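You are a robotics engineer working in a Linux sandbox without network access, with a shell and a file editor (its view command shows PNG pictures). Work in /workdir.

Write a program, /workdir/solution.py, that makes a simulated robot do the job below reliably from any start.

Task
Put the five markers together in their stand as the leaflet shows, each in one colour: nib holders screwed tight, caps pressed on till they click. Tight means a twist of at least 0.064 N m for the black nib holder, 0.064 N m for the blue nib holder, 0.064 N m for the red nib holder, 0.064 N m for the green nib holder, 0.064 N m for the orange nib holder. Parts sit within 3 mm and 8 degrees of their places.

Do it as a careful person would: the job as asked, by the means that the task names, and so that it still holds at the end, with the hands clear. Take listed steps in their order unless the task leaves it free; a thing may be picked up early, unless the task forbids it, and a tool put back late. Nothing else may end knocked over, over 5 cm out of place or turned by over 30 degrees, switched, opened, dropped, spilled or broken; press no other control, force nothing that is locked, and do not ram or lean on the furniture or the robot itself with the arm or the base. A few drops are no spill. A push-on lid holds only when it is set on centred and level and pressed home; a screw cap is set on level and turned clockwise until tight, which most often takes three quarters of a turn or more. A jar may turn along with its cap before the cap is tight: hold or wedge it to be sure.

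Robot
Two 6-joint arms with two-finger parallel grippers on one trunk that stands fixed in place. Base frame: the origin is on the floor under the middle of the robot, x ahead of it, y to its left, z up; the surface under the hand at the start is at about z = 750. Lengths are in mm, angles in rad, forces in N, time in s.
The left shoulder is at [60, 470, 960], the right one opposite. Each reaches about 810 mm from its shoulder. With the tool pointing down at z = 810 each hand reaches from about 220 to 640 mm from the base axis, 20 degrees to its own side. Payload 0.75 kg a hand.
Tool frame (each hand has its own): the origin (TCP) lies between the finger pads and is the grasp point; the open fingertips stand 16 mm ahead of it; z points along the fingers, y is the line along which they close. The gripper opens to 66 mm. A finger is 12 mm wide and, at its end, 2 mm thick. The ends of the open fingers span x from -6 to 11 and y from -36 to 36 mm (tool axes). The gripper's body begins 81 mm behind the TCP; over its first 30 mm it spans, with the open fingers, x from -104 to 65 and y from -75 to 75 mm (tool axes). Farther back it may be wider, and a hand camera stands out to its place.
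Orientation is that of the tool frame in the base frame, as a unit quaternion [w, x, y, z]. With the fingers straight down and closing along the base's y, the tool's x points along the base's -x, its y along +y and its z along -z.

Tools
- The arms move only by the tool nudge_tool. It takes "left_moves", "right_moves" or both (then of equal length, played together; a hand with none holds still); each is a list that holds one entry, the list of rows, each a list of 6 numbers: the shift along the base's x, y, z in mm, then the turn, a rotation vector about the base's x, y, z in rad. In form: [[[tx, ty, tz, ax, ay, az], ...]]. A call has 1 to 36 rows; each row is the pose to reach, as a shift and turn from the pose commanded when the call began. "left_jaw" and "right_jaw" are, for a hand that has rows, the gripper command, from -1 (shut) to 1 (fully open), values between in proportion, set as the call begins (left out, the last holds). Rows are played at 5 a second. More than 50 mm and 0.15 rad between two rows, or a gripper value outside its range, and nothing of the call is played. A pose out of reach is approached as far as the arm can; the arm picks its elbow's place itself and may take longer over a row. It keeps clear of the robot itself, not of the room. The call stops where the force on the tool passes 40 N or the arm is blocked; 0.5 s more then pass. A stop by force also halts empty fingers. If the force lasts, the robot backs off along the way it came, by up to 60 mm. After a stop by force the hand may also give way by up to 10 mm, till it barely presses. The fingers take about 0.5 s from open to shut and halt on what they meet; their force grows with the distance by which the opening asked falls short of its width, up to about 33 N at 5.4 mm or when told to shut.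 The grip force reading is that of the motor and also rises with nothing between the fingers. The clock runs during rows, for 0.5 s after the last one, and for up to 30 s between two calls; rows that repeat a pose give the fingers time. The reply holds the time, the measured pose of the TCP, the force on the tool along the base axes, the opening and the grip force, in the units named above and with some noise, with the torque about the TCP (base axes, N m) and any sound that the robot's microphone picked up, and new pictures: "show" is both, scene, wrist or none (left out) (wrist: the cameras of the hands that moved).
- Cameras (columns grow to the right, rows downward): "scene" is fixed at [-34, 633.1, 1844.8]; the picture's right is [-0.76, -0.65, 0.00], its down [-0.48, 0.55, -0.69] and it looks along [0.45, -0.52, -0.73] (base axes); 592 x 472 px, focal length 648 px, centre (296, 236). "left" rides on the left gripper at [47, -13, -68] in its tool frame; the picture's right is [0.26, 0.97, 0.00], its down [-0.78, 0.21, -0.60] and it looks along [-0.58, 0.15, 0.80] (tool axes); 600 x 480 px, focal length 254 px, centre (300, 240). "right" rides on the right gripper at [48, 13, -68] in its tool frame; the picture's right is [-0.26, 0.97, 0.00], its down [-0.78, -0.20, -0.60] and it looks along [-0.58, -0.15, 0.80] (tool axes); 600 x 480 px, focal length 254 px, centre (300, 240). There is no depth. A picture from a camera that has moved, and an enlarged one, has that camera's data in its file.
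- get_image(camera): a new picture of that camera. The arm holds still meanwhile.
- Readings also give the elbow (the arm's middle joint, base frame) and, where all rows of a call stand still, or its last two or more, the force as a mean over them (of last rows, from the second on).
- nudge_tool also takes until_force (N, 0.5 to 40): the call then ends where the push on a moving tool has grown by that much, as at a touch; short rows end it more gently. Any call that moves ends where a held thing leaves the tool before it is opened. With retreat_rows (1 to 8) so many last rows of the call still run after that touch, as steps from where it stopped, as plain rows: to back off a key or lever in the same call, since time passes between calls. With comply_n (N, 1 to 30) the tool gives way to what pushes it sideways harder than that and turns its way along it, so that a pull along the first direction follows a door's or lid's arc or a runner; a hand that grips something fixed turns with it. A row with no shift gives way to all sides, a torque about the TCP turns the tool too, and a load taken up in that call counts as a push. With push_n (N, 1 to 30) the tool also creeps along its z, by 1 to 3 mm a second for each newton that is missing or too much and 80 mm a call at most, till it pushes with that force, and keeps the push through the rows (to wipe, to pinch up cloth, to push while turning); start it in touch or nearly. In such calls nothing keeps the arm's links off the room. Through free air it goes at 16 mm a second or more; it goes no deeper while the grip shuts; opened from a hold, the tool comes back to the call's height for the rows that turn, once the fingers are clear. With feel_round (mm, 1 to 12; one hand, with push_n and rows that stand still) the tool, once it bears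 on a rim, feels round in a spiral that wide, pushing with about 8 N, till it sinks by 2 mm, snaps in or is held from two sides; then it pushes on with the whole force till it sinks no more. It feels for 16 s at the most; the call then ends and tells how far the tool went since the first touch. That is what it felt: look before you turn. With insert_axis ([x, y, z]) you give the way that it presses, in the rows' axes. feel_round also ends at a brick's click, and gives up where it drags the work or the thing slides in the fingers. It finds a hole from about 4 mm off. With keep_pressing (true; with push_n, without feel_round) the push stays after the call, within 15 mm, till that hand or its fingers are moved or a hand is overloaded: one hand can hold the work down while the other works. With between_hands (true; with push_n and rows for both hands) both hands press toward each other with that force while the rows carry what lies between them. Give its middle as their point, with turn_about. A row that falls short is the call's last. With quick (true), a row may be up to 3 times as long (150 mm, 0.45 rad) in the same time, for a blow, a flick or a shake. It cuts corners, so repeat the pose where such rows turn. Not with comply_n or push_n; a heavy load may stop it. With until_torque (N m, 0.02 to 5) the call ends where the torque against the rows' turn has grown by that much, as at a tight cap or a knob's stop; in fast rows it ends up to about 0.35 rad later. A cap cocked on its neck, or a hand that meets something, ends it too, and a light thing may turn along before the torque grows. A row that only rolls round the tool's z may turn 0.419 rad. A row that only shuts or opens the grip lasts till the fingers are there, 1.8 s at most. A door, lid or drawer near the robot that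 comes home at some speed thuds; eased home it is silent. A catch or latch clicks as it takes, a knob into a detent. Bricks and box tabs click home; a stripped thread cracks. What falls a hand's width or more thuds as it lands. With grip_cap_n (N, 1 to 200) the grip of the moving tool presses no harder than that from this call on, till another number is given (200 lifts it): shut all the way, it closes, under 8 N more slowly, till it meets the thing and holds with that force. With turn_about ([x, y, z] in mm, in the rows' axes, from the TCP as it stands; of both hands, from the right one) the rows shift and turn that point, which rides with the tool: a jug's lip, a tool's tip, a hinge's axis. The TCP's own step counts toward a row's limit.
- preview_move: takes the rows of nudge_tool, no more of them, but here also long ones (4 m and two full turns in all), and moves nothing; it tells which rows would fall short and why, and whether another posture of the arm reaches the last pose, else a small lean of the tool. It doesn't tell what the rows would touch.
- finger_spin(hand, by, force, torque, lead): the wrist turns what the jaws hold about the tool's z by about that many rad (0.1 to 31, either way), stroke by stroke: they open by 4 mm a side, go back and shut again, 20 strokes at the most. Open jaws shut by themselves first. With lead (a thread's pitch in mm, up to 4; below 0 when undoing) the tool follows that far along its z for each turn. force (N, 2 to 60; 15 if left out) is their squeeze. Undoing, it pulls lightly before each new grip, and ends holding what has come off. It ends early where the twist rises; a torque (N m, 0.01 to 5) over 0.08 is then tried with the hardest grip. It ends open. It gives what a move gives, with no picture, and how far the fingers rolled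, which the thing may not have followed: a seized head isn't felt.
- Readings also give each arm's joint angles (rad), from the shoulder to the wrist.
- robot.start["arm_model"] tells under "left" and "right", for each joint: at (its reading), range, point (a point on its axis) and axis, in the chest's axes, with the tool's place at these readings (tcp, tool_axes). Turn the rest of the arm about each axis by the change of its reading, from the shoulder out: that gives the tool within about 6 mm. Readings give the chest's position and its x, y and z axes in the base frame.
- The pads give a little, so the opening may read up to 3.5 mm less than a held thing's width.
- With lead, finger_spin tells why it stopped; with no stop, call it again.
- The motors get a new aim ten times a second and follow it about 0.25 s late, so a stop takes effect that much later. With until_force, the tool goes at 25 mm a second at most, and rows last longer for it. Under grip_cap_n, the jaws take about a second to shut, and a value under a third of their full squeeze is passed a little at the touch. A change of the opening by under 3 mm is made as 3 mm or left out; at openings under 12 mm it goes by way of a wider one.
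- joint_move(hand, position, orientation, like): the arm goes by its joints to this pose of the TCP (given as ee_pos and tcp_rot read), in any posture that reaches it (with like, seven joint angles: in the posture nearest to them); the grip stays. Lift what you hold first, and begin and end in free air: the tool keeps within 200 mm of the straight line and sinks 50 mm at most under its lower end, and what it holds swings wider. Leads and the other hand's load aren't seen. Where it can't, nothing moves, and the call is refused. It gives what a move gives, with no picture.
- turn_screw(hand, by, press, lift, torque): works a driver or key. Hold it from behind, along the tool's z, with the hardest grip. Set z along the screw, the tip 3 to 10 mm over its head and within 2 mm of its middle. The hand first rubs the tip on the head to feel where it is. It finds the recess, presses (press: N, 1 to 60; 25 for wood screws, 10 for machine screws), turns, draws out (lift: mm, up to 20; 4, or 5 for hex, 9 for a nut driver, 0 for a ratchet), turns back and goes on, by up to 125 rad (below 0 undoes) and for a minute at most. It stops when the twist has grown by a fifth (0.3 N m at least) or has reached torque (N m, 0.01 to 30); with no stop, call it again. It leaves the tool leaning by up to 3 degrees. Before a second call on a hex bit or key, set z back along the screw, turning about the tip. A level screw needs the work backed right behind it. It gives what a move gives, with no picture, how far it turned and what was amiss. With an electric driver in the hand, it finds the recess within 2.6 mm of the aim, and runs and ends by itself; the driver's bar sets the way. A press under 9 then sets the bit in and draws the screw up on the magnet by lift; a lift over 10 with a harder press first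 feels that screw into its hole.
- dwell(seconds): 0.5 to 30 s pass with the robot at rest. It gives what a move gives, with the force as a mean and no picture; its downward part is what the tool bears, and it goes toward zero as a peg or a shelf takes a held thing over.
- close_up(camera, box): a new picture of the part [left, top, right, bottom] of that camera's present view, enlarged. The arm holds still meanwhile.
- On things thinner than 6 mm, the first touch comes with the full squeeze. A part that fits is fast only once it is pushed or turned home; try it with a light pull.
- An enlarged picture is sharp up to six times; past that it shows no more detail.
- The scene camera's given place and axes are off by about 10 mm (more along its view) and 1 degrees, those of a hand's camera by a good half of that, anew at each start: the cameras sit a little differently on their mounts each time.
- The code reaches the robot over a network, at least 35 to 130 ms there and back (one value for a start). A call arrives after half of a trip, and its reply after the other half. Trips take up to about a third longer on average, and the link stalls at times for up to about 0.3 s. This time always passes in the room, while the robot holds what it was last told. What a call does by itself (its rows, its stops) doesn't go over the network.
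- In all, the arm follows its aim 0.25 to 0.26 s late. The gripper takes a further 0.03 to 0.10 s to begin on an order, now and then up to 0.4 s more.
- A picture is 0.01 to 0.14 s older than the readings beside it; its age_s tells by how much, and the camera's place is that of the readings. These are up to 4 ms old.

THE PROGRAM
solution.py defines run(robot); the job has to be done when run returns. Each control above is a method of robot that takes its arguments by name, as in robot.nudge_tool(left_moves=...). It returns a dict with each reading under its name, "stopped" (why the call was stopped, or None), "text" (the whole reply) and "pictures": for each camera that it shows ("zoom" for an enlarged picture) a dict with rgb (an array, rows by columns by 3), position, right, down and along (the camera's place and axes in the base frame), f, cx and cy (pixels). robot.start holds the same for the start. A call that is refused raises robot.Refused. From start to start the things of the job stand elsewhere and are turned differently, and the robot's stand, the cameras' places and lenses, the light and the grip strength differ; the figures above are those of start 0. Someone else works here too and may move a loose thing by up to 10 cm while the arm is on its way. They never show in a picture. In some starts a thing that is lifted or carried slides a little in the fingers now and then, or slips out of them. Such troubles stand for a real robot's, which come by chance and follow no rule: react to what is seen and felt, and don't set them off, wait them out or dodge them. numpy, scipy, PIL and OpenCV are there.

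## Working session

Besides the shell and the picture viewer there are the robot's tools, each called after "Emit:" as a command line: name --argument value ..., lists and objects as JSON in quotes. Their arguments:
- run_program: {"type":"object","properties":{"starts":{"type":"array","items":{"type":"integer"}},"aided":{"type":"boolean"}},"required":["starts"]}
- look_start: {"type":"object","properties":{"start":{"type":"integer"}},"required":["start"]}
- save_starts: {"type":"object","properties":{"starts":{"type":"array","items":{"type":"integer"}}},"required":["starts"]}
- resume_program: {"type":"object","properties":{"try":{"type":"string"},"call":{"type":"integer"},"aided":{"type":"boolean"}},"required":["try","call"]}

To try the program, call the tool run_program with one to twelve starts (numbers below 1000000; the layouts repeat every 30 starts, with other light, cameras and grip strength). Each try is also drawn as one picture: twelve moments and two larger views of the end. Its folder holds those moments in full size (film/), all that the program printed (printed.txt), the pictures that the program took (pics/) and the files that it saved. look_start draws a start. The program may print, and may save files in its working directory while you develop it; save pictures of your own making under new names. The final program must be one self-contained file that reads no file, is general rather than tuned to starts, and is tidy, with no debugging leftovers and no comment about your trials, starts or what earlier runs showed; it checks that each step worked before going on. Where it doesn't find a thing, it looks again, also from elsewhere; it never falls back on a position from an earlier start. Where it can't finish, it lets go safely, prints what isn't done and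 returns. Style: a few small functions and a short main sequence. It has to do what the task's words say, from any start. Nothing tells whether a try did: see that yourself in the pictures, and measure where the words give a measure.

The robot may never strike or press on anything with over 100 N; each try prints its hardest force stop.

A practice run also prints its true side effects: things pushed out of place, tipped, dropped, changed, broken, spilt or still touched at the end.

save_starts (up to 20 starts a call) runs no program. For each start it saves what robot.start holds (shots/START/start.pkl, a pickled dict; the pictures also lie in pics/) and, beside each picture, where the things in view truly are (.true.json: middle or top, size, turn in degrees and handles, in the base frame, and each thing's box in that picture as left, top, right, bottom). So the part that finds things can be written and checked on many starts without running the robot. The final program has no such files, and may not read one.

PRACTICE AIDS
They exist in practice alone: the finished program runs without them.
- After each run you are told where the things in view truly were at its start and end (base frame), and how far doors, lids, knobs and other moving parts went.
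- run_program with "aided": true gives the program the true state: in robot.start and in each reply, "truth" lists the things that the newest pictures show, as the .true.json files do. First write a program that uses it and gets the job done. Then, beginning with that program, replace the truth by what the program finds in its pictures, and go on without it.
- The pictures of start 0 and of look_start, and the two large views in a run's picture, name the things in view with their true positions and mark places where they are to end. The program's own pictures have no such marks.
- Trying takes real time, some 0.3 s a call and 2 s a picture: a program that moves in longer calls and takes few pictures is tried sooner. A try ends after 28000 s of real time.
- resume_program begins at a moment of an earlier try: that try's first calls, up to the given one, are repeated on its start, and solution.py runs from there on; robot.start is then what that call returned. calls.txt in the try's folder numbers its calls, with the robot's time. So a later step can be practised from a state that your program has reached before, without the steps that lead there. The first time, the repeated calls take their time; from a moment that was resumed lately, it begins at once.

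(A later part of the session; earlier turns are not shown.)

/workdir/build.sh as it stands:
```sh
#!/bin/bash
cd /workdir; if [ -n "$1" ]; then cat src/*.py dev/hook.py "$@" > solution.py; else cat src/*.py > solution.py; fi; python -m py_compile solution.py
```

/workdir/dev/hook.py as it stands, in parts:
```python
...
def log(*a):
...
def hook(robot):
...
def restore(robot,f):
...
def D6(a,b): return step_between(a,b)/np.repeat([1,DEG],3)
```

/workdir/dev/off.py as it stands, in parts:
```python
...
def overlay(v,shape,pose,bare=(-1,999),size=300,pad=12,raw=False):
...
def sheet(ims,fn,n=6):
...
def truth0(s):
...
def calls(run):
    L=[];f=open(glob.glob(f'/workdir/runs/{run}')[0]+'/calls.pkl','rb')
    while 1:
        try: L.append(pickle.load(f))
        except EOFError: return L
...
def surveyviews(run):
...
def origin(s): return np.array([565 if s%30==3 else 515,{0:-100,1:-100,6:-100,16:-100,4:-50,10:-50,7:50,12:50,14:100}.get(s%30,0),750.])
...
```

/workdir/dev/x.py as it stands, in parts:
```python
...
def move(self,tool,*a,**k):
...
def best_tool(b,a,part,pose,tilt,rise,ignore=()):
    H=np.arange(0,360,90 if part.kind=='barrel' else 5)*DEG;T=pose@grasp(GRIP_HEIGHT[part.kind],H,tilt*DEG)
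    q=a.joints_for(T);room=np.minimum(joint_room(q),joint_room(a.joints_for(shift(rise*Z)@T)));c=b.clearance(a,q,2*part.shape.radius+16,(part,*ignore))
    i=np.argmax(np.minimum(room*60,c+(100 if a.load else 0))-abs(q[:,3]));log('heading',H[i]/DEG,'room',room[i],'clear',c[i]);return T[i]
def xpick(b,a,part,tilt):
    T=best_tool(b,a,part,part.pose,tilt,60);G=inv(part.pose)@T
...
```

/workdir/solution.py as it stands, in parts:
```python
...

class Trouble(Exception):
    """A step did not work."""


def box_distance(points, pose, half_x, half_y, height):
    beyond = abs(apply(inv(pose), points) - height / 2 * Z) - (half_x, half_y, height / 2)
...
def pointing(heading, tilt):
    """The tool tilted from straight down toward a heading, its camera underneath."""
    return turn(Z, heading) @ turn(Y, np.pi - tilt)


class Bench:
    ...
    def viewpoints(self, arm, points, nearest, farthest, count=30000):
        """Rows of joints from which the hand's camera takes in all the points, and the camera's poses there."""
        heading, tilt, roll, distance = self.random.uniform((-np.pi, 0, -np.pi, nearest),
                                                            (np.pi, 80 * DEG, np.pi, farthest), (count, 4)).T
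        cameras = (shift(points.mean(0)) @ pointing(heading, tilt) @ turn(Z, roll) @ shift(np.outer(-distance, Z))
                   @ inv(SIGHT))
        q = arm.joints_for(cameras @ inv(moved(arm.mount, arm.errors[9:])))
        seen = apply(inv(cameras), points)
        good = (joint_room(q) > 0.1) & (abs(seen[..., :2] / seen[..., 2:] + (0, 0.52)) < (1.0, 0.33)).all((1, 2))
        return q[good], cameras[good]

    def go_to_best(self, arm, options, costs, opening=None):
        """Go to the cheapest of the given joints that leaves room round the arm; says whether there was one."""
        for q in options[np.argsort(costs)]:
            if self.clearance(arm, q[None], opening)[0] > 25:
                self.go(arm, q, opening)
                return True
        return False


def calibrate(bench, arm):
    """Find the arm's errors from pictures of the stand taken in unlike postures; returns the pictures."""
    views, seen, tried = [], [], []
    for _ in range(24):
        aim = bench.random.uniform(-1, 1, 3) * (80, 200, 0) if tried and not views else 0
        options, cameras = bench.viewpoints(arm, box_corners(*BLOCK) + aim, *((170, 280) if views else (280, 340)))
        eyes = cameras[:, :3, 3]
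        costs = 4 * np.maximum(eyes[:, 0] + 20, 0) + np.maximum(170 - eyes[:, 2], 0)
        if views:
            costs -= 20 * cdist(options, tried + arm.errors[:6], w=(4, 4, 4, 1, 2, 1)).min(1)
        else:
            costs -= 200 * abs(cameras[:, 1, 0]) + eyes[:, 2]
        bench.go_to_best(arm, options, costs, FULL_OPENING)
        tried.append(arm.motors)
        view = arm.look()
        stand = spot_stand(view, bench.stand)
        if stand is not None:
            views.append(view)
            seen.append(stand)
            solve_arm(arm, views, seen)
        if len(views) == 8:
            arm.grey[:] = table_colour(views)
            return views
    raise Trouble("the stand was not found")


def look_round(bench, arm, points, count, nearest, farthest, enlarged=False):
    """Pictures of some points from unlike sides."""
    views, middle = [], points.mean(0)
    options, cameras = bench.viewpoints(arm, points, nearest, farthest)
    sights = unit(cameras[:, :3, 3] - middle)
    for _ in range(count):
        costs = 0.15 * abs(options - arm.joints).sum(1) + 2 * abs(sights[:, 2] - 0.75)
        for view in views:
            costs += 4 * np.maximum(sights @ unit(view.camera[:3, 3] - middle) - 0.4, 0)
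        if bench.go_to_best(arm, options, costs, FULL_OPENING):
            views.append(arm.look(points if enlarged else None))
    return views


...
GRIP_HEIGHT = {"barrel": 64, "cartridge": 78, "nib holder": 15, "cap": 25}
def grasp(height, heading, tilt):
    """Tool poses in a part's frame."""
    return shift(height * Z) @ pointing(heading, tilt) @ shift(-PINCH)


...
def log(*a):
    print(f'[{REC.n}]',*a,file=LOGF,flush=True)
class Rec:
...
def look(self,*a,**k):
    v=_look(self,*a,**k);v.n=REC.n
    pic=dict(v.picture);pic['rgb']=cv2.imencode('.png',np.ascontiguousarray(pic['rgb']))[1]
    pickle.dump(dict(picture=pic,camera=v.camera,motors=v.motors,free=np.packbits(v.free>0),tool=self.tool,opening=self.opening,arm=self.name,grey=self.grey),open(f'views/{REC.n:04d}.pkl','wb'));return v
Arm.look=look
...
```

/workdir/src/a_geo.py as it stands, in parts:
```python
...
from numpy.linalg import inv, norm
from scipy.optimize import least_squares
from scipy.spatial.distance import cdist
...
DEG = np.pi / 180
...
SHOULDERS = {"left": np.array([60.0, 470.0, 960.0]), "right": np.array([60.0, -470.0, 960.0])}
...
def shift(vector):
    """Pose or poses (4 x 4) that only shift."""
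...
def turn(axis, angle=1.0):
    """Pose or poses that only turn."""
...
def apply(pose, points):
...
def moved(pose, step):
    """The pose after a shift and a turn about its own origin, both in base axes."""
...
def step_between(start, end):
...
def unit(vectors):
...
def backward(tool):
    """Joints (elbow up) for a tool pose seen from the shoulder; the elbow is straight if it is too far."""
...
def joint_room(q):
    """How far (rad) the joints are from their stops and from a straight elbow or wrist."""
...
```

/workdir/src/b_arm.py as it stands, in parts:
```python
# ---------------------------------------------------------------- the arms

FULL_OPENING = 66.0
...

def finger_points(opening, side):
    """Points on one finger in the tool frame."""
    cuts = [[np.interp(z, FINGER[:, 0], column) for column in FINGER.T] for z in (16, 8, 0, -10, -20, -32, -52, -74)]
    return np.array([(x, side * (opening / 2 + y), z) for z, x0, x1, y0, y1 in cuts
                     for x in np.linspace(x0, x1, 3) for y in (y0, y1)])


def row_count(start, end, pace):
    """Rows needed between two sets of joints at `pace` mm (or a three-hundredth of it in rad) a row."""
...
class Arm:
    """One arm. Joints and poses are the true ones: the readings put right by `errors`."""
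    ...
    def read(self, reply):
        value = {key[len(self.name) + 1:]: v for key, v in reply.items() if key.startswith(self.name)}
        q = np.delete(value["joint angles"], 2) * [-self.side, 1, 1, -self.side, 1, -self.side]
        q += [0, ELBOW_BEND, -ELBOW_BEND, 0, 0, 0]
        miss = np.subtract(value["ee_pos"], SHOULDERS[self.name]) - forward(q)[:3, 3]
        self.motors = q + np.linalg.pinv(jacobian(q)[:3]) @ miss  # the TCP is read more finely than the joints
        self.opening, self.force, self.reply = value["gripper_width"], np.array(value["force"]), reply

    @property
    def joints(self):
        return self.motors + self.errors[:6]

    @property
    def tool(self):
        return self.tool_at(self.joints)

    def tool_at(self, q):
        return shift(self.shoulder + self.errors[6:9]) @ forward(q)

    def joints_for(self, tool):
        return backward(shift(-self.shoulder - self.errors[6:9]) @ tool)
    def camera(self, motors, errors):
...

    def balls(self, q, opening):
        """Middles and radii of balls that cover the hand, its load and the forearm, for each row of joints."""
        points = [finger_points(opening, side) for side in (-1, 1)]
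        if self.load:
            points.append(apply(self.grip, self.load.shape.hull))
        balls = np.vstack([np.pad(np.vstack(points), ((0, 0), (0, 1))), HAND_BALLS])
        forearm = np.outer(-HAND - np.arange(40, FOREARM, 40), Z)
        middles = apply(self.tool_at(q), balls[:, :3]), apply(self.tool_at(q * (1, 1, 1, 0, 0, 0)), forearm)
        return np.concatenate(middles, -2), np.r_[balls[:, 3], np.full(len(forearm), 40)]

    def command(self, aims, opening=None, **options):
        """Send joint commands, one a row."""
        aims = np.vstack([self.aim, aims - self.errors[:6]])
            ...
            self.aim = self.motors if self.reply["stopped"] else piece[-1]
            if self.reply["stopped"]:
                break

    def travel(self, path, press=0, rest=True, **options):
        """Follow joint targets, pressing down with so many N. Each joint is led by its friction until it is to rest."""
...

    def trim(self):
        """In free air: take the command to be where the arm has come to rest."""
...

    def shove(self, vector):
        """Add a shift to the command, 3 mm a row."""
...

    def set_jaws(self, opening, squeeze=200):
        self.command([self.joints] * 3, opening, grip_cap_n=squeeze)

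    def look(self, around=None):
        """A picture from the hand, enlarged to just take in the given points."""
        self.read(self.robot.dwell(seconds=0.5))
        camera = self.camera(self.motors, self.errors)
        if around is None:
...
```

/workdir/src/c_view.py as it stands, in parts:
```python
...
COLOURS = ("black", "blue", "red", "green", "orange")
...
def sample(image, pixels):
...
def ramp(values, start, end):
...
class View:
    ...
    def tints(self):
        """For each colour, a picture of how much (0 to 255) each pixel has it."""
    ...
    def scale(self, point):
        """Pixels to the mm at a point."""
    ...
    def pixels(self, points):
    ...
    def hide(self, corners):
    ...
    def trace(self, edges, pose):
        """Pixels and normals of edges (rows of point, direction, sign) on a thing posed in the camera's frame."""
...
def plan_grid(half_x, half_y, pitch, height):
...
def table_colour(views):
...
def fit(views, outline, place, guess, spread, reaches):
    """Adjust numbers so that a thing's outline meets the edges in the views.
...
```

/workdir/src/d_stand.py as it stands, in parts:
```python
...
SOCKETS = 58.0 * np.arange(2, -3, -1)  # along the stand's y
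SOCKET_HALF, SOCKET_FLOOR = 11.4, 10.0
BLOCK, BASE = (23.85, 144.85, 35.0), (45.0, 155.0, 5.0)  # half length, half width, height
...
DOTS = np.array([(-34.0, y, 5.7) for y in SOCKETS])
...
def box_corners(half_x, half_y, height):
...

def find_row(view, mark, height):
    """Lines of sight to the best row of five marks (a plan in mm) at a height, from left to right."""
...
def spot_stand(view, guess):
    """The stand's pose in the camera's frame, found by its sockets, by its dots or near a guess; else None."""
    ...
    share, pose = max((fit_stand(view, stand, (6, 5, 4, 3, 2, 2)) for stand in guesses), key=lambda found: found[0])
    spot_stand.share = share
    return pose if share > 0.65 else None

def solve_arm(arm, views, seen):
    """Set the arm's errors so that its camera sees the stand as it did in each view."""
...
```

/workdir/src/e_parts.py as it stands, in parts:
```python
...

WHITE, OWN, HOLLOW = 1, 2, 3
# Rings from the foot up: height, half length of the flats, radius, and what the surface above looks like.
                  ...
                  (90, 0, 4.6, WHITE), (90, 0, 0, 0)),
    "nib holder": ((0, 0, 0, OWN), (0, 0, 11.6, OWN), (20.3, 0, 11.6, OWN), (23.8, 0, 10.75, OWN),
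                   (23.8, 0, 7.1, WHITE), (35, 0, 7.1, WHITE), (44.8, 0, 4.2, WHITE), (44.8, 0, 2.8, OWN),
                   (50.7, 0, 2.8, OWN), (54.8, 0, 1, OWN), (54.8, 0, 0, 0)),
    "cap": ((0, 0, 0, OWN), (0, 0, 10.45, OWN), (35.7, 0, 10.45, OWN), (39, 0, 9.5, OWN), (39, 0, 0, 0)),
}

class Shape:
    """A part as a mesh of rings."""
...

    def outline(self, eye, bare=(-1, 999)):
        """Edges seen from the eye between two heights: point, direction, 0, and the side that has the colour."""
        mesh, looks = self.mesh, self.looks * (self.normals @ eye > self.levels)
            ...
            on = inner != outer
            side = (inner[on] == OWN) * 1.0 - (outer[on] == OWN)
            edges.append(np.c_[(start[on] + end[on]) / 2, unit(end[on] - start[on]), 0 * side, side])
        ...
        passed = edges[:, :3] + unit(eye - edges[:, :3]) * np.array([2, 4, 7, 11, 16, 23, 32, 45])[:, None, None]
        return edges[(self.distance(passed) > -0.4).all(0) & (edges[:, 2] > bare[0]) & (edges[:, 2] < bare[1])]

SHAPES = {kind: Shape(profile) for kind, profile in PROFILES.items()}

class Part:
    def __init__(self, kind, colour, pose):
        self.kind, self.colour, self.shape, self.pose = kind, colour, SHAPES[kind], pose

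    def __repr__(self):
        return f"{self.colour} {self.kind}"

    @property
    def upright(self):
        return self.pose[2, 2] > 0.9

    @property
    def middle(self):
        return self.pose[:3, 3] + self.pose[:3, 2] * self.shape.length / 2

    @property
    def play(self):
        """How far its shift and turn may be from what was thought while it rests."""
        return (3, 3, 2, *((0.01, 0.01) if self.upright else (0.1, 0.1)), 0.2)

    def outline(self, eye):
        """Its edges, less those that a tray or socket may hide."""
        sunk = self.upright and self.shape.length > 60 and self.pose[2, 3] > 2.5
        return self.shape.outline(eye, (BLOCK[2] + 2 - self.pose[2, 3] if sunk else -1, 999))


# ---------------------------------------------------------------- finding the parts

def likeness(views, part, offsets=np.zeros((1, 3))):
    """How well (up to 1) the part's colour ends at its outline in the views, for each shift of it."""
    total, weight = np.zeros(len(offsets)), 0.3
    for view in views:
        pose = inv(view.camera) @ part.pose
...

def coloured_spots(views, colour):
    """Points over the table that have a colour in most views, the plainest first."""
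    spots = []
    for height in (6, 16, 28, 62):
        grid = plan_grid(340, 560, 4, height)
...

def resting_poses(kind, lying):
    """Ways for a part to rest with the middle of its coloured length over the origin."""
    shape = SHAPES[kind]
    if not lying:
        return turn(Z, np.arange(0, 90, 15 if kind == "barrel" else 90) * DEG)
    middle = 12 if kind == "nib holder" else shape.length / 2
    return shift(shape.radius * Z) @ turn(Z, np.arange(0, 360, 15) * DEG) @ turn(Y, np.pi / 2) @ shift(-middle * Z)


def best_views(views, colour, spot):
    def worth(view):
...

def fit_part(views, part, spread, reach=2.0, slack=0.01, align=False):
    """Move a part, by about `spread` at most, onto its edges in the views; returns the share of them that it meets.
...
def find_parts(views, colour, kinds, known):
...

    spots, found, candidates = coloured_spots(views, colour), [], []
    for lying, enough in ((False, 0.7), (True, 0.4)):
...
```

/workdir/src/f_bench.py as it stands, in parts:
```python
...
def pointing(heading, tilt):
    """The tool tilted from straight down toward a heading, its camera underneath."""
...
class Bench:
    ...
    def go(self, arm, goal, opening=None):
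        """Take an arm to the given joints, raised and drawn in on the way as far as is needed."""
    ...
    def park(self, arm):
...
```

View /workdir/tmp/m.png

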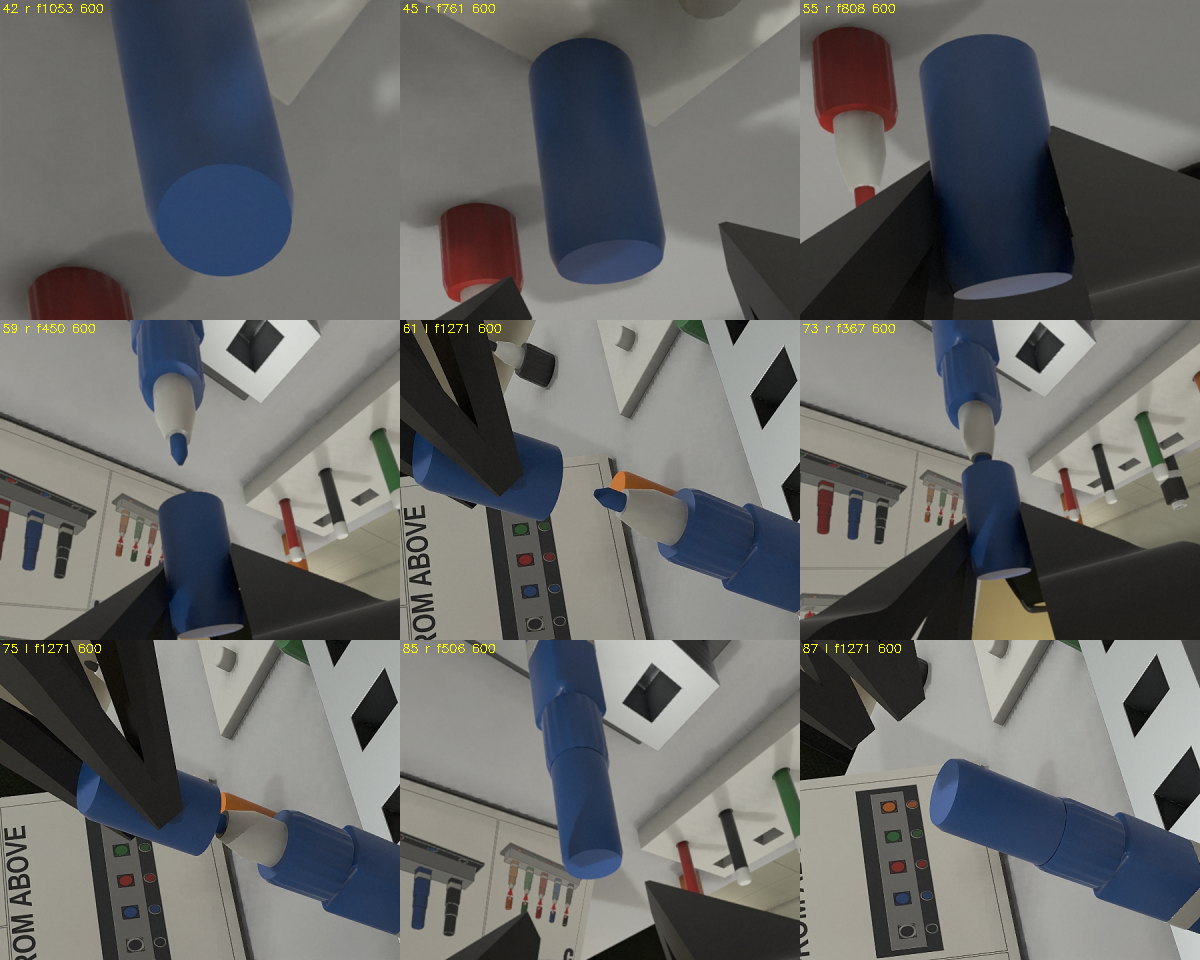

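```bash
cd /workdir
cat > dev/e15.py <<'E'
def run(robot):
    robot=hook(robot);b=restore(robot,'/workdir/runs/018_start5/state_capped.pkl');L,a=b.arms
    b.park(L);T=shift((-45,-80,28))@pointing(0,45*DEG)
    b.go(a,a.joints_for(shift(70*Z)@T),0);a.move(T);a.trim()
    for i in range(7):
        a.shove(5*X);log(D6(T,a.tool),a.force)
        if a.reply['stopped']: break
    a.move(shift(70*Z)@T)
E
./build.sh dev/x.py dev/e15.py; tail -1 runs/018_start5/calls.txt
```

```text
557 1050.3 s close_up
```

Emit:
resume_program --try "018_start5" --call 557

```text
start 5: the program ran to its end; ended at 1071 s after 12 calls; force stops 0; side effects: none; picture: runs/019_start5/film.png
truly, at the start (base frame, mm): black barrel middle [537.0, 406.0, 794.0], turned 40.0 degrees; black ink cartridge middle [562.0, 260.0, 800.0], turned -90.0 degrees; blue barrel middle [614.0, 340.0, 799.0], turned -90.0 degrees; blue ink cartridge middle [406.0, 260.0, 800.0], turned -90.0 degrees; red barrel middle [406.0, 340.0, 799.0], turned -90.0 degrees; red ink cartridge middle [614.0, 260.0, 800.0], turned -90.0 degrees; green barrel middle [458.0, 340.0, 799.0], turned -90.0 degrees; green ink cartridge middle [510.0, 260.0, 800.0], turned -90.0 degrees; orange barrel middle [682.0, 361.0, 794.0], turned 91.0 degrees; orange ink cartridge middle [458.0, 260.0, 800.0], turned -90.0 degrees; black nib holder middle [714.0, -380.0, 777.0], turned 180.0 degrees; black marker cap middle [614.0, -340.0, 777.0], turned -90.0 degrees; blue nib holder middle [630.0, -254.0, 785.0], turned -134.0 degrees; blue marker cap middle [403.0, -227.0, 777.0], turned -8.0 degrees; red nib holder middle [387.0, -155.0, 777.0], turned 36.0 degrees; red marker cap middle [525.0, -416.0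, 769.0], turned -126.0 degrees
truly, at the end (base frame, mm): black barrel middle [537.0, 406.0, 794.0], turned 40.0 degrees; black ink cartridge middle [561.0, 260.0, 800.0], turned -90.0 degrees; blue barrel middle [518.0, 59.0, 804.0], turned 1.0 degrees; red barrel middle [405.0, 340.0, 799.0], turned -90.0 degrees; red ink cartridge middle [613.0, 260.0, 800.0], turned -90.0 degrees; green barrel middle [457.0, 340.0, 799.0], turned -90.0 degrees; green ink cartridge middle [509.0, 260.0, 800.0], turned -90.0 degrees; orange barrel middle [682.0, 361.0, 794.0], turned 91.0 degrees; orange ink cartridge middle [457.0, 260.0, 800.0], turned -90.0 degrees; black nib holder middle [714.0, -380.0, 777.0], turned 180.0 degrees; black marker cap middle [614.0, -340.0, 777.0], turned -90.0 degrees; blue nib holder middle [518.0, 59.0, 868.0], turned -168.0 degrees; blue marker cap middle [518.0, 59.0, 884.0], turned -105.0 degrees; red nib holder middle [387.0, -155.0, 777.0], turned 36.0 degrees; green nib holder middle [553.0, -188.0, 777.0], turned -140.0 degrees; green marker cap middle [406.0, -340.0, 777.0], turned -90.0 degrees
```

```bash
cd /workdir && ./lg 019
```

```text
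[4] mv [-1.13 -1.06 -0.95 -0.11 0.22 -0.3 ] [0 0 1 6 3 0] [-1.7 -1.4 -1. ] 
[5] [3.06 -1.25 1.63 -0.14 0.09 -0.33] [-5.9 -8.2 2. ]
[6] [6.42 0.25 4.23 0.06 -0.03 -0.21] [-9.9 -11.6 5.5]
[7] [6.52 3.56 2.79 0.1 0.16 0.11] [-13.6 -11.2 8.7]
[8] [6.51 5.75 1.31 0.02 0.21 0.45] [-17.7 -15.8 8.7]
[9] [6.93 9.26 0.19 -0.01 0.43 0.86] [-21.8 -16.9 9.5]
[10] [8.97 12.15 -0.33 0.06 0.46 1.09] [-23.4 -18.5 10.3]
[11] [12.2 15.15 -0.04 0.03 0.38 1.58] [-21.7 -16.3 9.7]
[12] mv [1.72 0.41 -0.35 -0.09 -0.2 0.06] [-1 4 -5 -4 0 0] [-0.2 -2.5 -1.8] 
```

```bash
cd /workdir && cat > tmp/f8.py <<'E'
exec(open('/workdir/dev/off.py').read())
ims=[]
for s in (15,11):
  V=surveyviews(f'008_start{s}')
  for k,c,p in pickle.load(open(f'tmp/parts{s}.pkl','rb')):
    P=Part(k,c,p)
    if P.upright or c=='black': continue
    W=[v for v in V if sample(v.free,v.pixels(P.middle[None]))[0]>0];W.sort(key=lambda v:unit(v.camera[:3,3]-P.middle)@p[:3,2]*v.scale(P.middle))
    ims+=[overlay(v,P.shape,p,size=220,pad=5,raw=True) for v in W[:3]+W[-2:]]
sheet(ims,'tmp/m.png',5)
E
python tmp/f8.py
```

```text
(no output)
```

View /workdir/tmp/m.png

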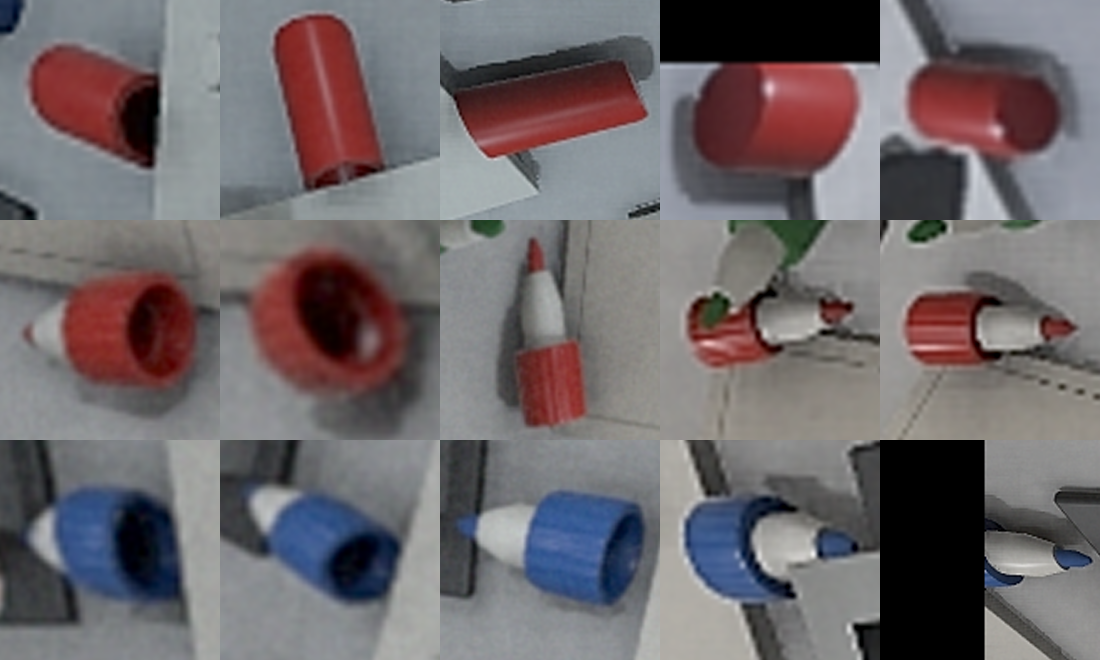

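```bash
cd /workdir && cat > tmp/ed.py <<'E'
import sys;sys.path.insert(0,'dev');from sub import *
sub('src/a_geo.py','import least_squares','import least_squares, linear_sum_assignment')
sub('src/b_arm.py','''def finger_points''','''class Trouble(Exception):
    """A step did not work."""


def finger_points''',
'def balls(self, q, opening):','def balls(self, q, opening, loaded=True):','        if self.load:\n','        if self.load and loaded:\n',
'''            if self.reply["stopped"]:
                break
''','''            if self.twisted:
                break
            if self.reply["stopped"]:
                raise Trouble(self.reply["stopped"])
''',
'''    def tool_at(''','''    @property
    def twisted(self):
        return "torque" in (self.reply["stopped"] or "")

    def tool_at(''',
'        self.read(self.robot.dwell(seconds=0.5))\n','        self.rest()\n')
between('src/b_arm.py','    def trim(','    def set_jaws','''    def rest(self):
        """Let the arm come to rest, and take the command to be where it then is."""
        self.read(self.robot.dwell(seconds=0.5))
        self.aim = self.motors

    def shove(self, vector):
        """Add a shift to the command."""
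        steps = np.linspace(0, vector, int(norm(vector) / 4.5) + 2)[1:]
        self.command(self.joints_for(shift(steps) @ self.tool_at(self.aim + self.errors[:6])))

    def sink(self, tool, point, step):
        """One step down, steering a point of the tool by a shift alone, since small turns are followed coarsely."""
        miss = (apply(tool, point) - apply(self.tool, point))[0]
        self.shove(np.r_[np.clip(0.6 * miss[:2], -1.5, 1.5), -step])

    def lower(self, tool, point, step=3):
        """Go on down until a point of the tool is as low as in the given pose; says whether nothing blocked it."""
        def height():
            return (apply(self.tool, point) - apply(tool, point))[0, 2]

        asked = height()
        while height() > 1 and height() - asked < 12:
            down = np.clip(height(), 2, step)
            asked -= down
            self.sink(tool, point, down)
        return height() <= 1

    def descend(self, tool, point):
        """Get above a tool pose and come straight down to it; says whether nothing blocked it."""
        self.travel(self.joints_for(shift(np.outer((22, 19, 16), Z)) @ tool), rest=False)
        return self.lower(tool, point)

''')
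sub('src/d_stand.py','    spot_stand.share = share\n','','''def find_row''','''class Stand:
    middle, outline = BLOCK[2] * Z, staticmethod(stand_outline)

    def __init__(self, pose):
        self.pose = pose


def socket_colours(views):
    """For each colour, the place along the stand of the socket that has its dot."""
    spots = (DOTS[:, None] + plan_grid(4, 4, 2, 0).reshape(-1, 3))
    votes = [sum(sample(view.tints[colour] * view.free, view.pixels(spots)).mean(1) for view in views) for colour in COLOURS]
    return dict(zip(COLOURS, SOCKETS[linear_sum_assignment(votes, maximize=True)[1]]))


def find_row''','SOCKET_HALF, SOCKET_FLOOR = 11.4, 10.0','SOCKET_HALF = 11.4')
sub('src/e_parts.py','WHITE, OWN, HOLLOW = 1, 2, 3','WHITE, HOLLOW, OWN, FACE = 1, 2, 3, 4  # the last two have the part\'s own colour',
'"nib holder": ((0, 0, 0, OWN), (0, 0, 11.6, OWN),','"nib holder": ((0, 0, 0, OWN), (0, 0, 8.8, FACE), (0, 0, 11.6, OWN),',
'"cap": ((0, 0, 0, OWN), (0, 0, 10.45, OWN), (35.7, 0, 10.45, OWN), (39, 0, 9.5, OWN), (39, 0, 0, 0)),','"cap": ((0, 0, 0, OWN), (0, 0, 8.6, FACE), (0, 0, 10.45, OWN), (35.7, 0, 10.45, OWN), (39, 0, 9.5, FACE),\n            (39, 0, 0, 0)),',
'(inner[on] == OWN) * 1.0 - (outer[on] == OWN)','(inner[on] >= OWN) * 1.0 - (outer[on] >= OWN)',
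'def outline(self, eye, bare=(-1, 999)):','def outline(self, eye, covered):','between two heights','above a height',' & (edges[:, 2] > bare[0]) & (edges[:, 2] < bare[1])]',' & (edges[:, 2] > covered)]')
between('src/e_parts.py','class Part:','# ------','''class Part:
    def __init__(self, kind, colour, pose):
        self.kind, self.colour, self.shape, self.pose = kind, colour, SHAPES[kind], pose
        self.opening = 2 * self.shape.radius + 14  # of fingers that pass it

    def __repr__(self):
        return f"{self.colour} {self.kind}"

    @property
    def upright(self):
        return self.pose[2, 2] > 0.9

    @property
    def middle(self):
        return self.pose[:3, 3] + self.pose[:3, 2] * self.shape.length / 2

    @property
    def surround(self):
        return apply(self.pose, self.shape.hull + 8 * unit(self.shape.hull - self.shape.length / 2 * Z))

    def play(self, slide, lean):
        """How far it may have shifted, and turned about its own axes; only a barrel shows a turn about its length."""
        return *np.broadcast_to(slide, 3), lean, lean, 0.1 if self.kind == "barrel" else 1e-4

    def outline(self, eye):
        """Its edges, less those that a tray, a socket or a barrel may hide."""
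        foot = self.pose[2, 3]
        cover = BLOCK[2] + 2 if foot < 15 else MOUTH["cartridge"] if self.kind == "cartridge" and foot < 25 else 0
        return self.shape.outline(eye, cover - foot if self.upright and self.shape.length > 60 and foot > 2.5 else -1)


''')
sub('src/e_parts.py','''class Shape:''','''GRIP_HEIGHT = {"barrel": 64, "cartridge": 78, "nib holder": 17, "cap": 25}
# Heights of a part's foot over the table: where it meets what takes it, where it is let go, and where it ends.
MOUTH = {"barrel": 35, "cartridge": 98, "nib holder": 110, "cap": 145}
SEAT = {"barrel": 10, "cartridge": 38, "nib holder": 96, "cap": 118}
HOME = {"barrel": 10, "cartridge": 20, "nib holder": 90.4, "cap": 114.3}


class Shape:''','}\n\n\nGRIP_HEIGHT','}\nGRIP_HEIGHT')
between('src/e_parts.py','def resting_poses','def best_views','''def resting_poses(kind, lying):
    """Ways for a part to rest with the middle of its coloured length over the origin."""
    shape = SHAPES[kind]
    if not lying:
        return turn(Z, np.arange(0, 90, 15 if kind == "barrel" else 90) * DEG)
    middle = 12 if kind == "nib holder" else shape.length / 2
    return shift(shape.radius * Z) @ turn(Z, np.arange(0, 360, 15) * DEG) @ turn(Y, np.pi / 2) @ shift(-middle * Z)


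''')
between('src/e_parts.py','def fit_part(',None,'''def fit_part(views, part, spread, reach, slack=0.01, align=False):
    """Move a part, by about `spread` at most, onto its edges in the views; returns the share of them that it meets.

    Each view may be off by `slack` mm; with `align` it is then put right by what was found.
    """
    start = shift(part.middle - part.pose[:3, 3]) @ part.pose
    to_foot, cameras = inv(start) @ part.pose, np.array([view.camera for view in views])

    def posed(numbers):
        return shift(numbers[..., :3]) @ start @ turn(numbers[..., 3:6]) @ to_foot

    def shifted_cameras(numbers):
        return shift(numbers[..., 6:].reshape(-1, len(views), 3)) @ cameras

    def place(numbers):
        return inv(shifted_cameras(numbers)) @ posed(numbers)

    scale = np.mean([view.scale(part.middle) for view in views])
    reaches = np.int32(2 + scale * reach * np.array([1, 0.8, 0.6, 0.4, 0.2, 0.1]))
    spread = np.r_[spread, np.repeat(np.broadcast_to(slack, len(views)), 3)]
    numbers, miss = fit(views, part.outline, place, 0 * spread, spread, reaches)
    part.pose = posed(numbers)
    for view, camera in zip(views if align else (), shifted_cameras(numbers)[0]):
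        view.camera = camera
    expected = sum(sample(view.free, view.trace(part.outline(inv(pose)[:3, 3]), pose)[0]).sum()
                   for view, pose in zip(views, place(numbers)[0]))
    return (abs(miss) < 0.5 + 0.3 * scale).sum() / max(expected, 30)


def sighting(views, part, reach=2, slack=0.5):
    """Fit a resting part to the views; returns how surely (up to 1) they show it there."""
    share = fit_part(views, part, part.play((3, 3, 2), 0.01 if part.upright else 0.1), reach, slack)
    return np.sqrt(share * max(likeness(views, part)[0], 0))


def part_at(views, kind, colour, spot, lying):
    """The likeliest pose of a part near a spot: (score, part)."""
    floors = (25, 35) if lying and spot[2] > 20 else (0, 7)
    offsets = np.array(list(itertools.product(range(-9, 10, 3), range(-9, 10, 3), floors)))
    views, poses = best_views(views, colour, spot), shift(spot * (1, 1, 0)) @ resting_poses(kind, lying)
    if lying and kind == "barrel":
        poses = np.vstack([poses @ shift(along * Z) for along in (-18, 26)])
    scores = np.array([likeness(views, Part(kind, colour, pose), offsets) for pose in poses])
    pose, offset = np.unravel_index(scores.argmax(), scores.shape)
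    part = Part(kind, colour, shift(offsets[offset]) @ poses[pose])
    return sighting(views, part) if scores.max() > 0.2 else 0, part


def candidates(views, kind, colour, known):
    """Where the views may show a part, apart from the known ones: (score, part), the likeliest first."""
    def taken(point, gap):
        return any(part.shape.distance(apply(inv(part.pose), point[None])) < gap for part in known)

    spots, found = [spot for spot in coloured_spots(tuple(views), colour) if not taken(spot, 6)], []
    for lying in (False, True):
        for spot in [spot for spot in spots if spot[2] < 50 or not lying][:15 if lying else 60]:
            score, part = part_at(views, kind, colour, spot, lying)
            if score > SURE + 0.08:
                return [(score, part)]
            if score > 0.3 and not taken(part.middle, 3):
                found.append((score, part))
    return sorted(found, key=lambda entry: -entry[0])


''')
sub('src/e_parts.py','def coloured_spots','@functools.lru_cache(5)\ndef coloured_spots','(6, 16, 28, 62)','(6, 16, 30, 44, 62)','''def likeness''','''SURE = 0.52  # score from which a part counts as seen


def likeness''')
E
python tmp/ed.py
cat > src/f_bench.py <<'E'
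# ---------------------------------------------------------------- the bench: what stands where, and how to get round it

LEAFLET = shift((168, 20, 0)) @ turn(Y, 24 * DEG) @ shift(50 * X), 50, 215, 315  # it leans back behind the stand
SIGHT = turn(X, 27 * DEG)  # from a hand camera's axis to the middle of what the fingers leave free


def box_distance(points, pose, half_x, half_y, height):
    beyond = abs(apply(inv(pose), points) - height / 2 * Z) - (half_x, half_y, height / 2)
    return norm(np.maximum(beyond, 0), axis=-1) + np.minimum(beyond.max(-1), 0)


def pointing(heading, tilt):
    """The tool tilted from straight down toward a heading, its camera underneath."""
    return turn(Z, heading) @ turn(Y, np.pi - tilt)


class Bench:
    """All poses are in the frame of the stand as it was first seen, with the table at z = 0."""

    def __init__(self, robot):
        self.arms = [Arm(robot, name) for name in SHOULDERS]
        self.stand, self.sockets = np.eye(4), {}
        self.boxes = [LEAFLET]
        self.floor = 100.0  # kept above until the parts have been found
        self.parts = []  # those whose place is known
        self.random = np.random.default_rng(0)

    def other(self, arm):
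        return self.arms[arm is self.arms[0]]

    def nearest(self, point):
        return min(self.arms, key=lambda arm: norm(point - arm.shoulder - arm.errors[6:9]))

    def socket(self, part, heights):
        return self.stand @ shift((0, self.sockets[part.colour], heights[part.kind]))

    def in_stand(self, part):
        return part.upright and norm((self.socket(part, HOME) - part.pose)[:3, 3]) < 11

    def gaps(self, points, ignore):
        """How far points are from the nearest thing on the table."""
        boxes = self.boxes + [(self.stand, *BLOCK), (self.stand, *BASE)]
        gaps = np.min([box_distance(points, *box) for box in boxes], axis=0)
        for part in self.parts:
            if part not in ignore:
                near = abs(points - part.middle).max(-1) < 120
                gaps[near] = np.minimum(gaps[near], part.shape.distance(apply(inv(part.pose), points[near])))
        return gaps

    def clearance(self, middles, radii, ignore):
        """For each row of balls, the least gap (mm) to the table and the things on it."""
        to_table = middles[..., 2] - self.floor + np.where(radii > 0, -12, 10)
        return (np.minimum(self.gaps(middles, ignore), to_table) - radii).min(-1)

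    def gaps_to_other(self, arm, points):
        other = self.other(arm)
        middles, radii = other.balls(other.joints, other.opening, loaded=False)
        return (cdist(points.reshape(-1, 3), middles) - radii).min(1).reshape(points.shape[:-1])

    def room(self, arm, q, opening):
        """For each row of joints, the arm's gap to the things and its gap, less a margin, to the other arm."""
        middles, radii = arm.balls(q, opening or arm.opening)
        return self.clearance(middles, radii, [arm.load]), (self.gaps_to_other(arm, middles) - radii).min(-1) - 25

    def route(self, arm, goal, opening):
        """A path to the given joints, raised and drawn in as far as is needed, and by how much it is too tight."""
        start, routes = arm.joints, []
        for lift, fold in sorted(itertools.product((0, 0.08, 0.16, 0.25, 0.4, 0.6), (0, 0.5)), key=sum):
            up, inward = np.array([0, -lift, 0, 0, 0, 0]), np.array([0, -0.7 * fold, fold, 0, 0, 0])
            corners = start, start + up, (start + goal) / 2 + up + inward, goal + up, goal
            path = np.vstack([np.linspace(a, b, row_count(a, b, 40) + 1)[1:] for a, b in zip(corners, corners[1:])])
            fine = np.linspace([start, *path[:-1]], path, 3, axis=1).reshape(-1, 6)
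            gaps, tips = np.array(self.room(arm, fine, opening)), arm.tool_at(fine)[:, :3, 3]
            wanted = np.min([gaps[:, [end]] - 1 + 0.15 * norm(tips - tips[end], axis=1) for end in (0, -1)], axis=0)
            routes.append((path, (np.clip(wanted, [[-99], [0]], 25) - gaps).max()))
            if routes[-1][1] <= 0:
                break
        return min(routes, key=lambda route: route[1])

    def go(self, arm, tool, opening=None):
        """Take an arm to a tool pose, sending the other one away if the way is tight."""
        path, tight = self.route(arm, arm.joints_for(tool), opening)
        if tight > 0:
            self.park(self.other(arm))
            path, _ = self.route(arm, arm.joints_for(tool), opening)
        arm.travel(path, opening=opening)

    def park(self, arm):
        parked = backward(shift((240, -90 * arm.side, 60)) @ pointing(0, 0)) + arm.errors[:6]
        if abs(arm.joints - parked).max() > 0.1:
            arm.travel(self.route(arm, parked, None)[0])

    def viewpoints(self, arm, points, nearest, farthest, count=20000):
        """Rows of joints from which the hand's camera takes in all the points, and the camera's poses there."""
        heading, tilt, roll, distance = self.random.uniform((-np.pi, 0, -np.pi, nearest),
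                                                            (np.pi, 80 * DEG, np.pi, farthest), (count, 4)).T
        cameras = (shift(points.mean(0)) @ pointing(heading, tilt) @ turn(Z, roll) @ shift(np.outer(-distance, Z))
                   @ inv(SIGHT))
        q = arm.joints_for(cameras @ inv(moved(arm.mount, arm.errors[9:])))
        seen = apply(inv(cameras), points)
        good = (joint_room(q) > 0.1) & (abs(seen[..., :2] / seen[..., 2:] + (0, 0.52)) < (1.0, 0.33)).all((1, 2))
        return q[good], cameras[good]

    def blocked(self, arm, eyes, point):
        """For each eye, how much (0 to 1) the things and the other arm are in the way of seeing a point."""
        passed = point + unit(eyes - point)[:, None] * np.arange(35, 150, 12)[:, None]
        return ramp(np.minimum(self.gaps(passed, []), self.gaps_to_other(arm, passed)).min(1), 16, 2)

    def go_to_best(self, arm, options, costs):
        """Go to the cheapest of the given joints that leaves room round the arm; says whether there was one."""
        for q in options[np.argsort(costs)[:400]]:
            if np.min(self.room(arm, q[None], FULL_OPENING)) > 30:
                path, tight = self.route(arm, q, FULL_OPENING)
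                if tight < 5:
                    arm.travel(path, opening=FULL_OPENING)
                    return True
        return False


# ---------------------------------------------------------------- looking round

def calibrate(bench, arm):
    """Find the arm's errors from pictures of the stand taken in unlike postures; returns the pictures."""
    views, seen, tried = [], [], []
    for _ in range(24):
        aim = bench.random.uniform(-1, 1, 3) * (80, 200, 0) if tried and not views else 0
        options, cameras = bench.viewpoints(arm, box_corners(*BLOCK) + aim, *((170, 280) if views else (280, 340)))
        eyes = cameras[:, :3, 3]
        costs = 4 * np.maximum(eyes[:, 0] + 20, 0) + np.maximum(170 - eyes[:, 2], 0)
        if views:
            costs -= 20 * cdist(options, tried + arm.errors[:6], w=(4, 4, 4, 1, 2, 1)).min(1)
        else:
            costs -= 200 * abs(cameras[:, 1, 0]) + eyes[:, 2]
        bench.go_to_best(arm, options, costs)
        tried.append(arm.motors)
        view = arm.look()
        stand = spot_stand(view, bench.stand)
        if stand is not None:
            views.append(view)
            seen.append(stand)
            solve_arm(arm, views, seen)
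        if len(views) == 8:
            arm.grey[:] = table_colour(views)
            return views
    raise Trouble("the stand was not found")


def look_round(bench, points, count, nearest, enlarged=False, arm=None):
    """Pictures of some points from unlike sides."""
    views, middle = [], points.mean(0)
    arm = arm or bench.nearest(middle)
    if not bench.other(arm).load:
        bench.park(bench.other(arm))
    options, cameras = bench.viewpoints(arm, points, nearest, nearest + 80)
    eyes = cameras[:, :3, 3]
    sights = unit(eyes - middle)
    costs = 2 * abs(sights[:, 2] - 0.75) + ramp(eyes[:, 0], 120, 220) + 2 * enlarged * bench.blocked(arm, eyes, middle)
    for _ in range(count):
        if bench.go_to_best(arm, options, costs + 0.15 * abs(options - arm.joints).sum(1)):
            views.append(arm.look(points if enlarged else None))
            costs += 4 * np.maximum(sights @ unit(views[-1].camera[:3, 3] - middle) - 0.4, 0)
    return views


def inspect(bench, part):
    """Look closely at where a part is thought to be, from three sides; says whether it is there."""
    views = look_round(bench, part.surround, 3, 130, enlarged=True)
    poses = [part.pose]
    if part.kind in ("cap", "cartridge") or not part.upright:
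        length = 24 if part.kind == "nib holder" else 78 if part.kind != "cap" else part.shape.length
        poses.append(part.pose @ shift(length * Z) @ turn(X, np.pi))
    trials = [Part(part.kind, part.colour, pose) for pose in poses]
    scores = [sighting(views, trial, 3) if views else 0 for trial in trials]
    part.pose = trials[np.argmax(scores)].pose
    return max(scores) > SURE


def recognise(bench, part, views):
    """Find a part in the views and make sure of it; says whether it was found."""
    tried = []
    for _, found in candidates(views, part.kind, part.colour, bench.parts):
        if len(tried) < 3 and all(norm(found.middle - middle) > 10 for middle in tried):
            tried.append(found.middle)
            if inspect(bench, found):
                part.pose = found.pose
                bench.parts.append(part)
                return True
    return False


def patch(x, y):
    return box_corners(60, 60, 30) + (x, y, 0)


def survey(bench):
    """Calibrate the arms and look the table over; returns all parts, found or not."""
    views = []
    for arm in bench.arms:
        bench.park(bench.other(arm))
        arm.errors[6:9] = bench.other(arm).errors[6:9]
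        views += calibrate(bench, arm)
        for x, y in ((-80, 150), (-80, 380), (130, 380), (130, 170)):
            views += look_round(bench, patch(x, y * arm.side), 2, 220, arm=arm)
    bench.sockets = socket_colours(views)
    parts = [Part(kind, colour, np.eye(4)) for kind in SHAPES for colour in COLOURS]
    for part in parts:
        for score, found in candidates(views, part.kind, part.colour, bench.parts)[:1]:
            if score > SURE and found.upright:
                part.pose = found.pose
                bench.parts.append(part)
    for part in parts:
        if part not in bench.parts:
            recognise(bench, part, views)
    feet = np.array([part.pose[:3, 3] for part in bench.parts if part.shape.length > 60 and 3 < part.pose[2, 3] < 8])
    if len(feet):
        low, high = feet.min(0)[:2] - (25, 35), feet.max(0)[:2] + (25, 35)
        bench.boxes.append((shift((*(low + high) / 2, 0)), *(high - low) / 2, 25))  # the tray that they stand in
    bench.floor = 0
    return parts


def find_stand(bench, arm):
    """See where the stand is now; what is in it has gone with it."""
    for view in look_round(bench, apply(bench.stand, box_corners(*BLOCK)), 2, 260, arm=arm):
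        seen = spot_stand(view, bench.stand)
        if seen is not None:
            stand = moved(np.eye(4), step_between(np.eye(4), view.camera @ seen) * (1, 1, 0, 0, 0, 1))
            for part in filter(bench.in_stand, bench.parts):
                part.pose = stand @ inv(bench.stand) @ part.pose
            bench.stand = stand


def search(bench, part):
    """Look for a part, first where it was last and then farther and farther off."""
    last = part.middle[:2]
    if norm(last - bench.socket(part, HOME)[:2, 3]) < 15:
        part.pose = bench.socket(part, SEAT if part.kind == "nib holder" else HOME)
        views = look_round(bench, part.surround, 3, 130, enlarged=True)
        if views and fit_part(views, part, part.play(2, 0.03), 3, 0.5) > 0.55:
            bench.parts.append(part)
            return
    others = itertools.product((-200, -70, 110), np.arange(-450, 451, 150))
    for x, y in [last, *sorted(others, key=lambda place: norm(place - last))]:
        if recognise(bench, part, look_round(bench, patch(x, y), 4, 220)):
            return
    raise LookupError("it was not found")


E
cat > src/g_hands.py <<'E'
# ---------------------------------------------------------------- choosing grasps

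PINCH = np.array([3.0, 0.0, 6.0])  # the point between the finger pads that is put on a part's axis
TILTS = np.array([15, 25, 33, 40, 47, 54, 61, 70, 90, 110, 130, -50, -70, -90, -110, -130]) * DEG
RISE, HOVER, REGRASP_COST = 60.0, 24.0, 1.5


def grasp(part, tilt):
    """Tool poses in a part's frame."""
    return shift(GRIP_HEIGHT[part.kind] * Z) @ pointing(0, tilt) @ shift(-PINCH)


def spins(part):
    """Turns about its length that leave a part looking the same."""
    return turn(Z, np.arange(0, 360, 90 if part.kind == "barrel" else 10) * DEG)


def shortening(part, pose, tools):
    """How far tools must draw back for their fingertips to clear what the part rests on."""
    tips = np.vstack([finger_points(part.opening, side)[:6] for side in (-1, 1)])
    under = apply(pose, part.shape.hull)[:, 2].min() + 1 - apply(tools, tips)[..., 2].min(-1)
    return np.maximum(under, 0) / np.maximum(-tools[..., 2, 2], 0.1)


def awkwardness(bench, arm, part, pose, tools, rise=RISE):
    """A cost for each tool pose round a part in a pose; infinite where the arm cannot take it."""
    short = shortening(part, pose, tools)
    tools = tools @ shift(-short[..., None] * Z)
    q, raised = arm.joints_for(tools), arm.joints_for(shift(rise * Z) @ tools)
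    room, elbow = np.minimum(joint_room(q), joint_room(raised)), np.minimum(q[..., 2], raised[..., 2])
    good = (room > 0) & (short < 9) & (tools[..., 2, 2] < -0.3) & (abs(q - raised).max(-1) < 0.9)
    gap = np.full(room.shape, -9.0)
    stacked = [other for other in bench.parts if norm((other.pose - pose)[:2, 3]) < 8]
    if good.any():
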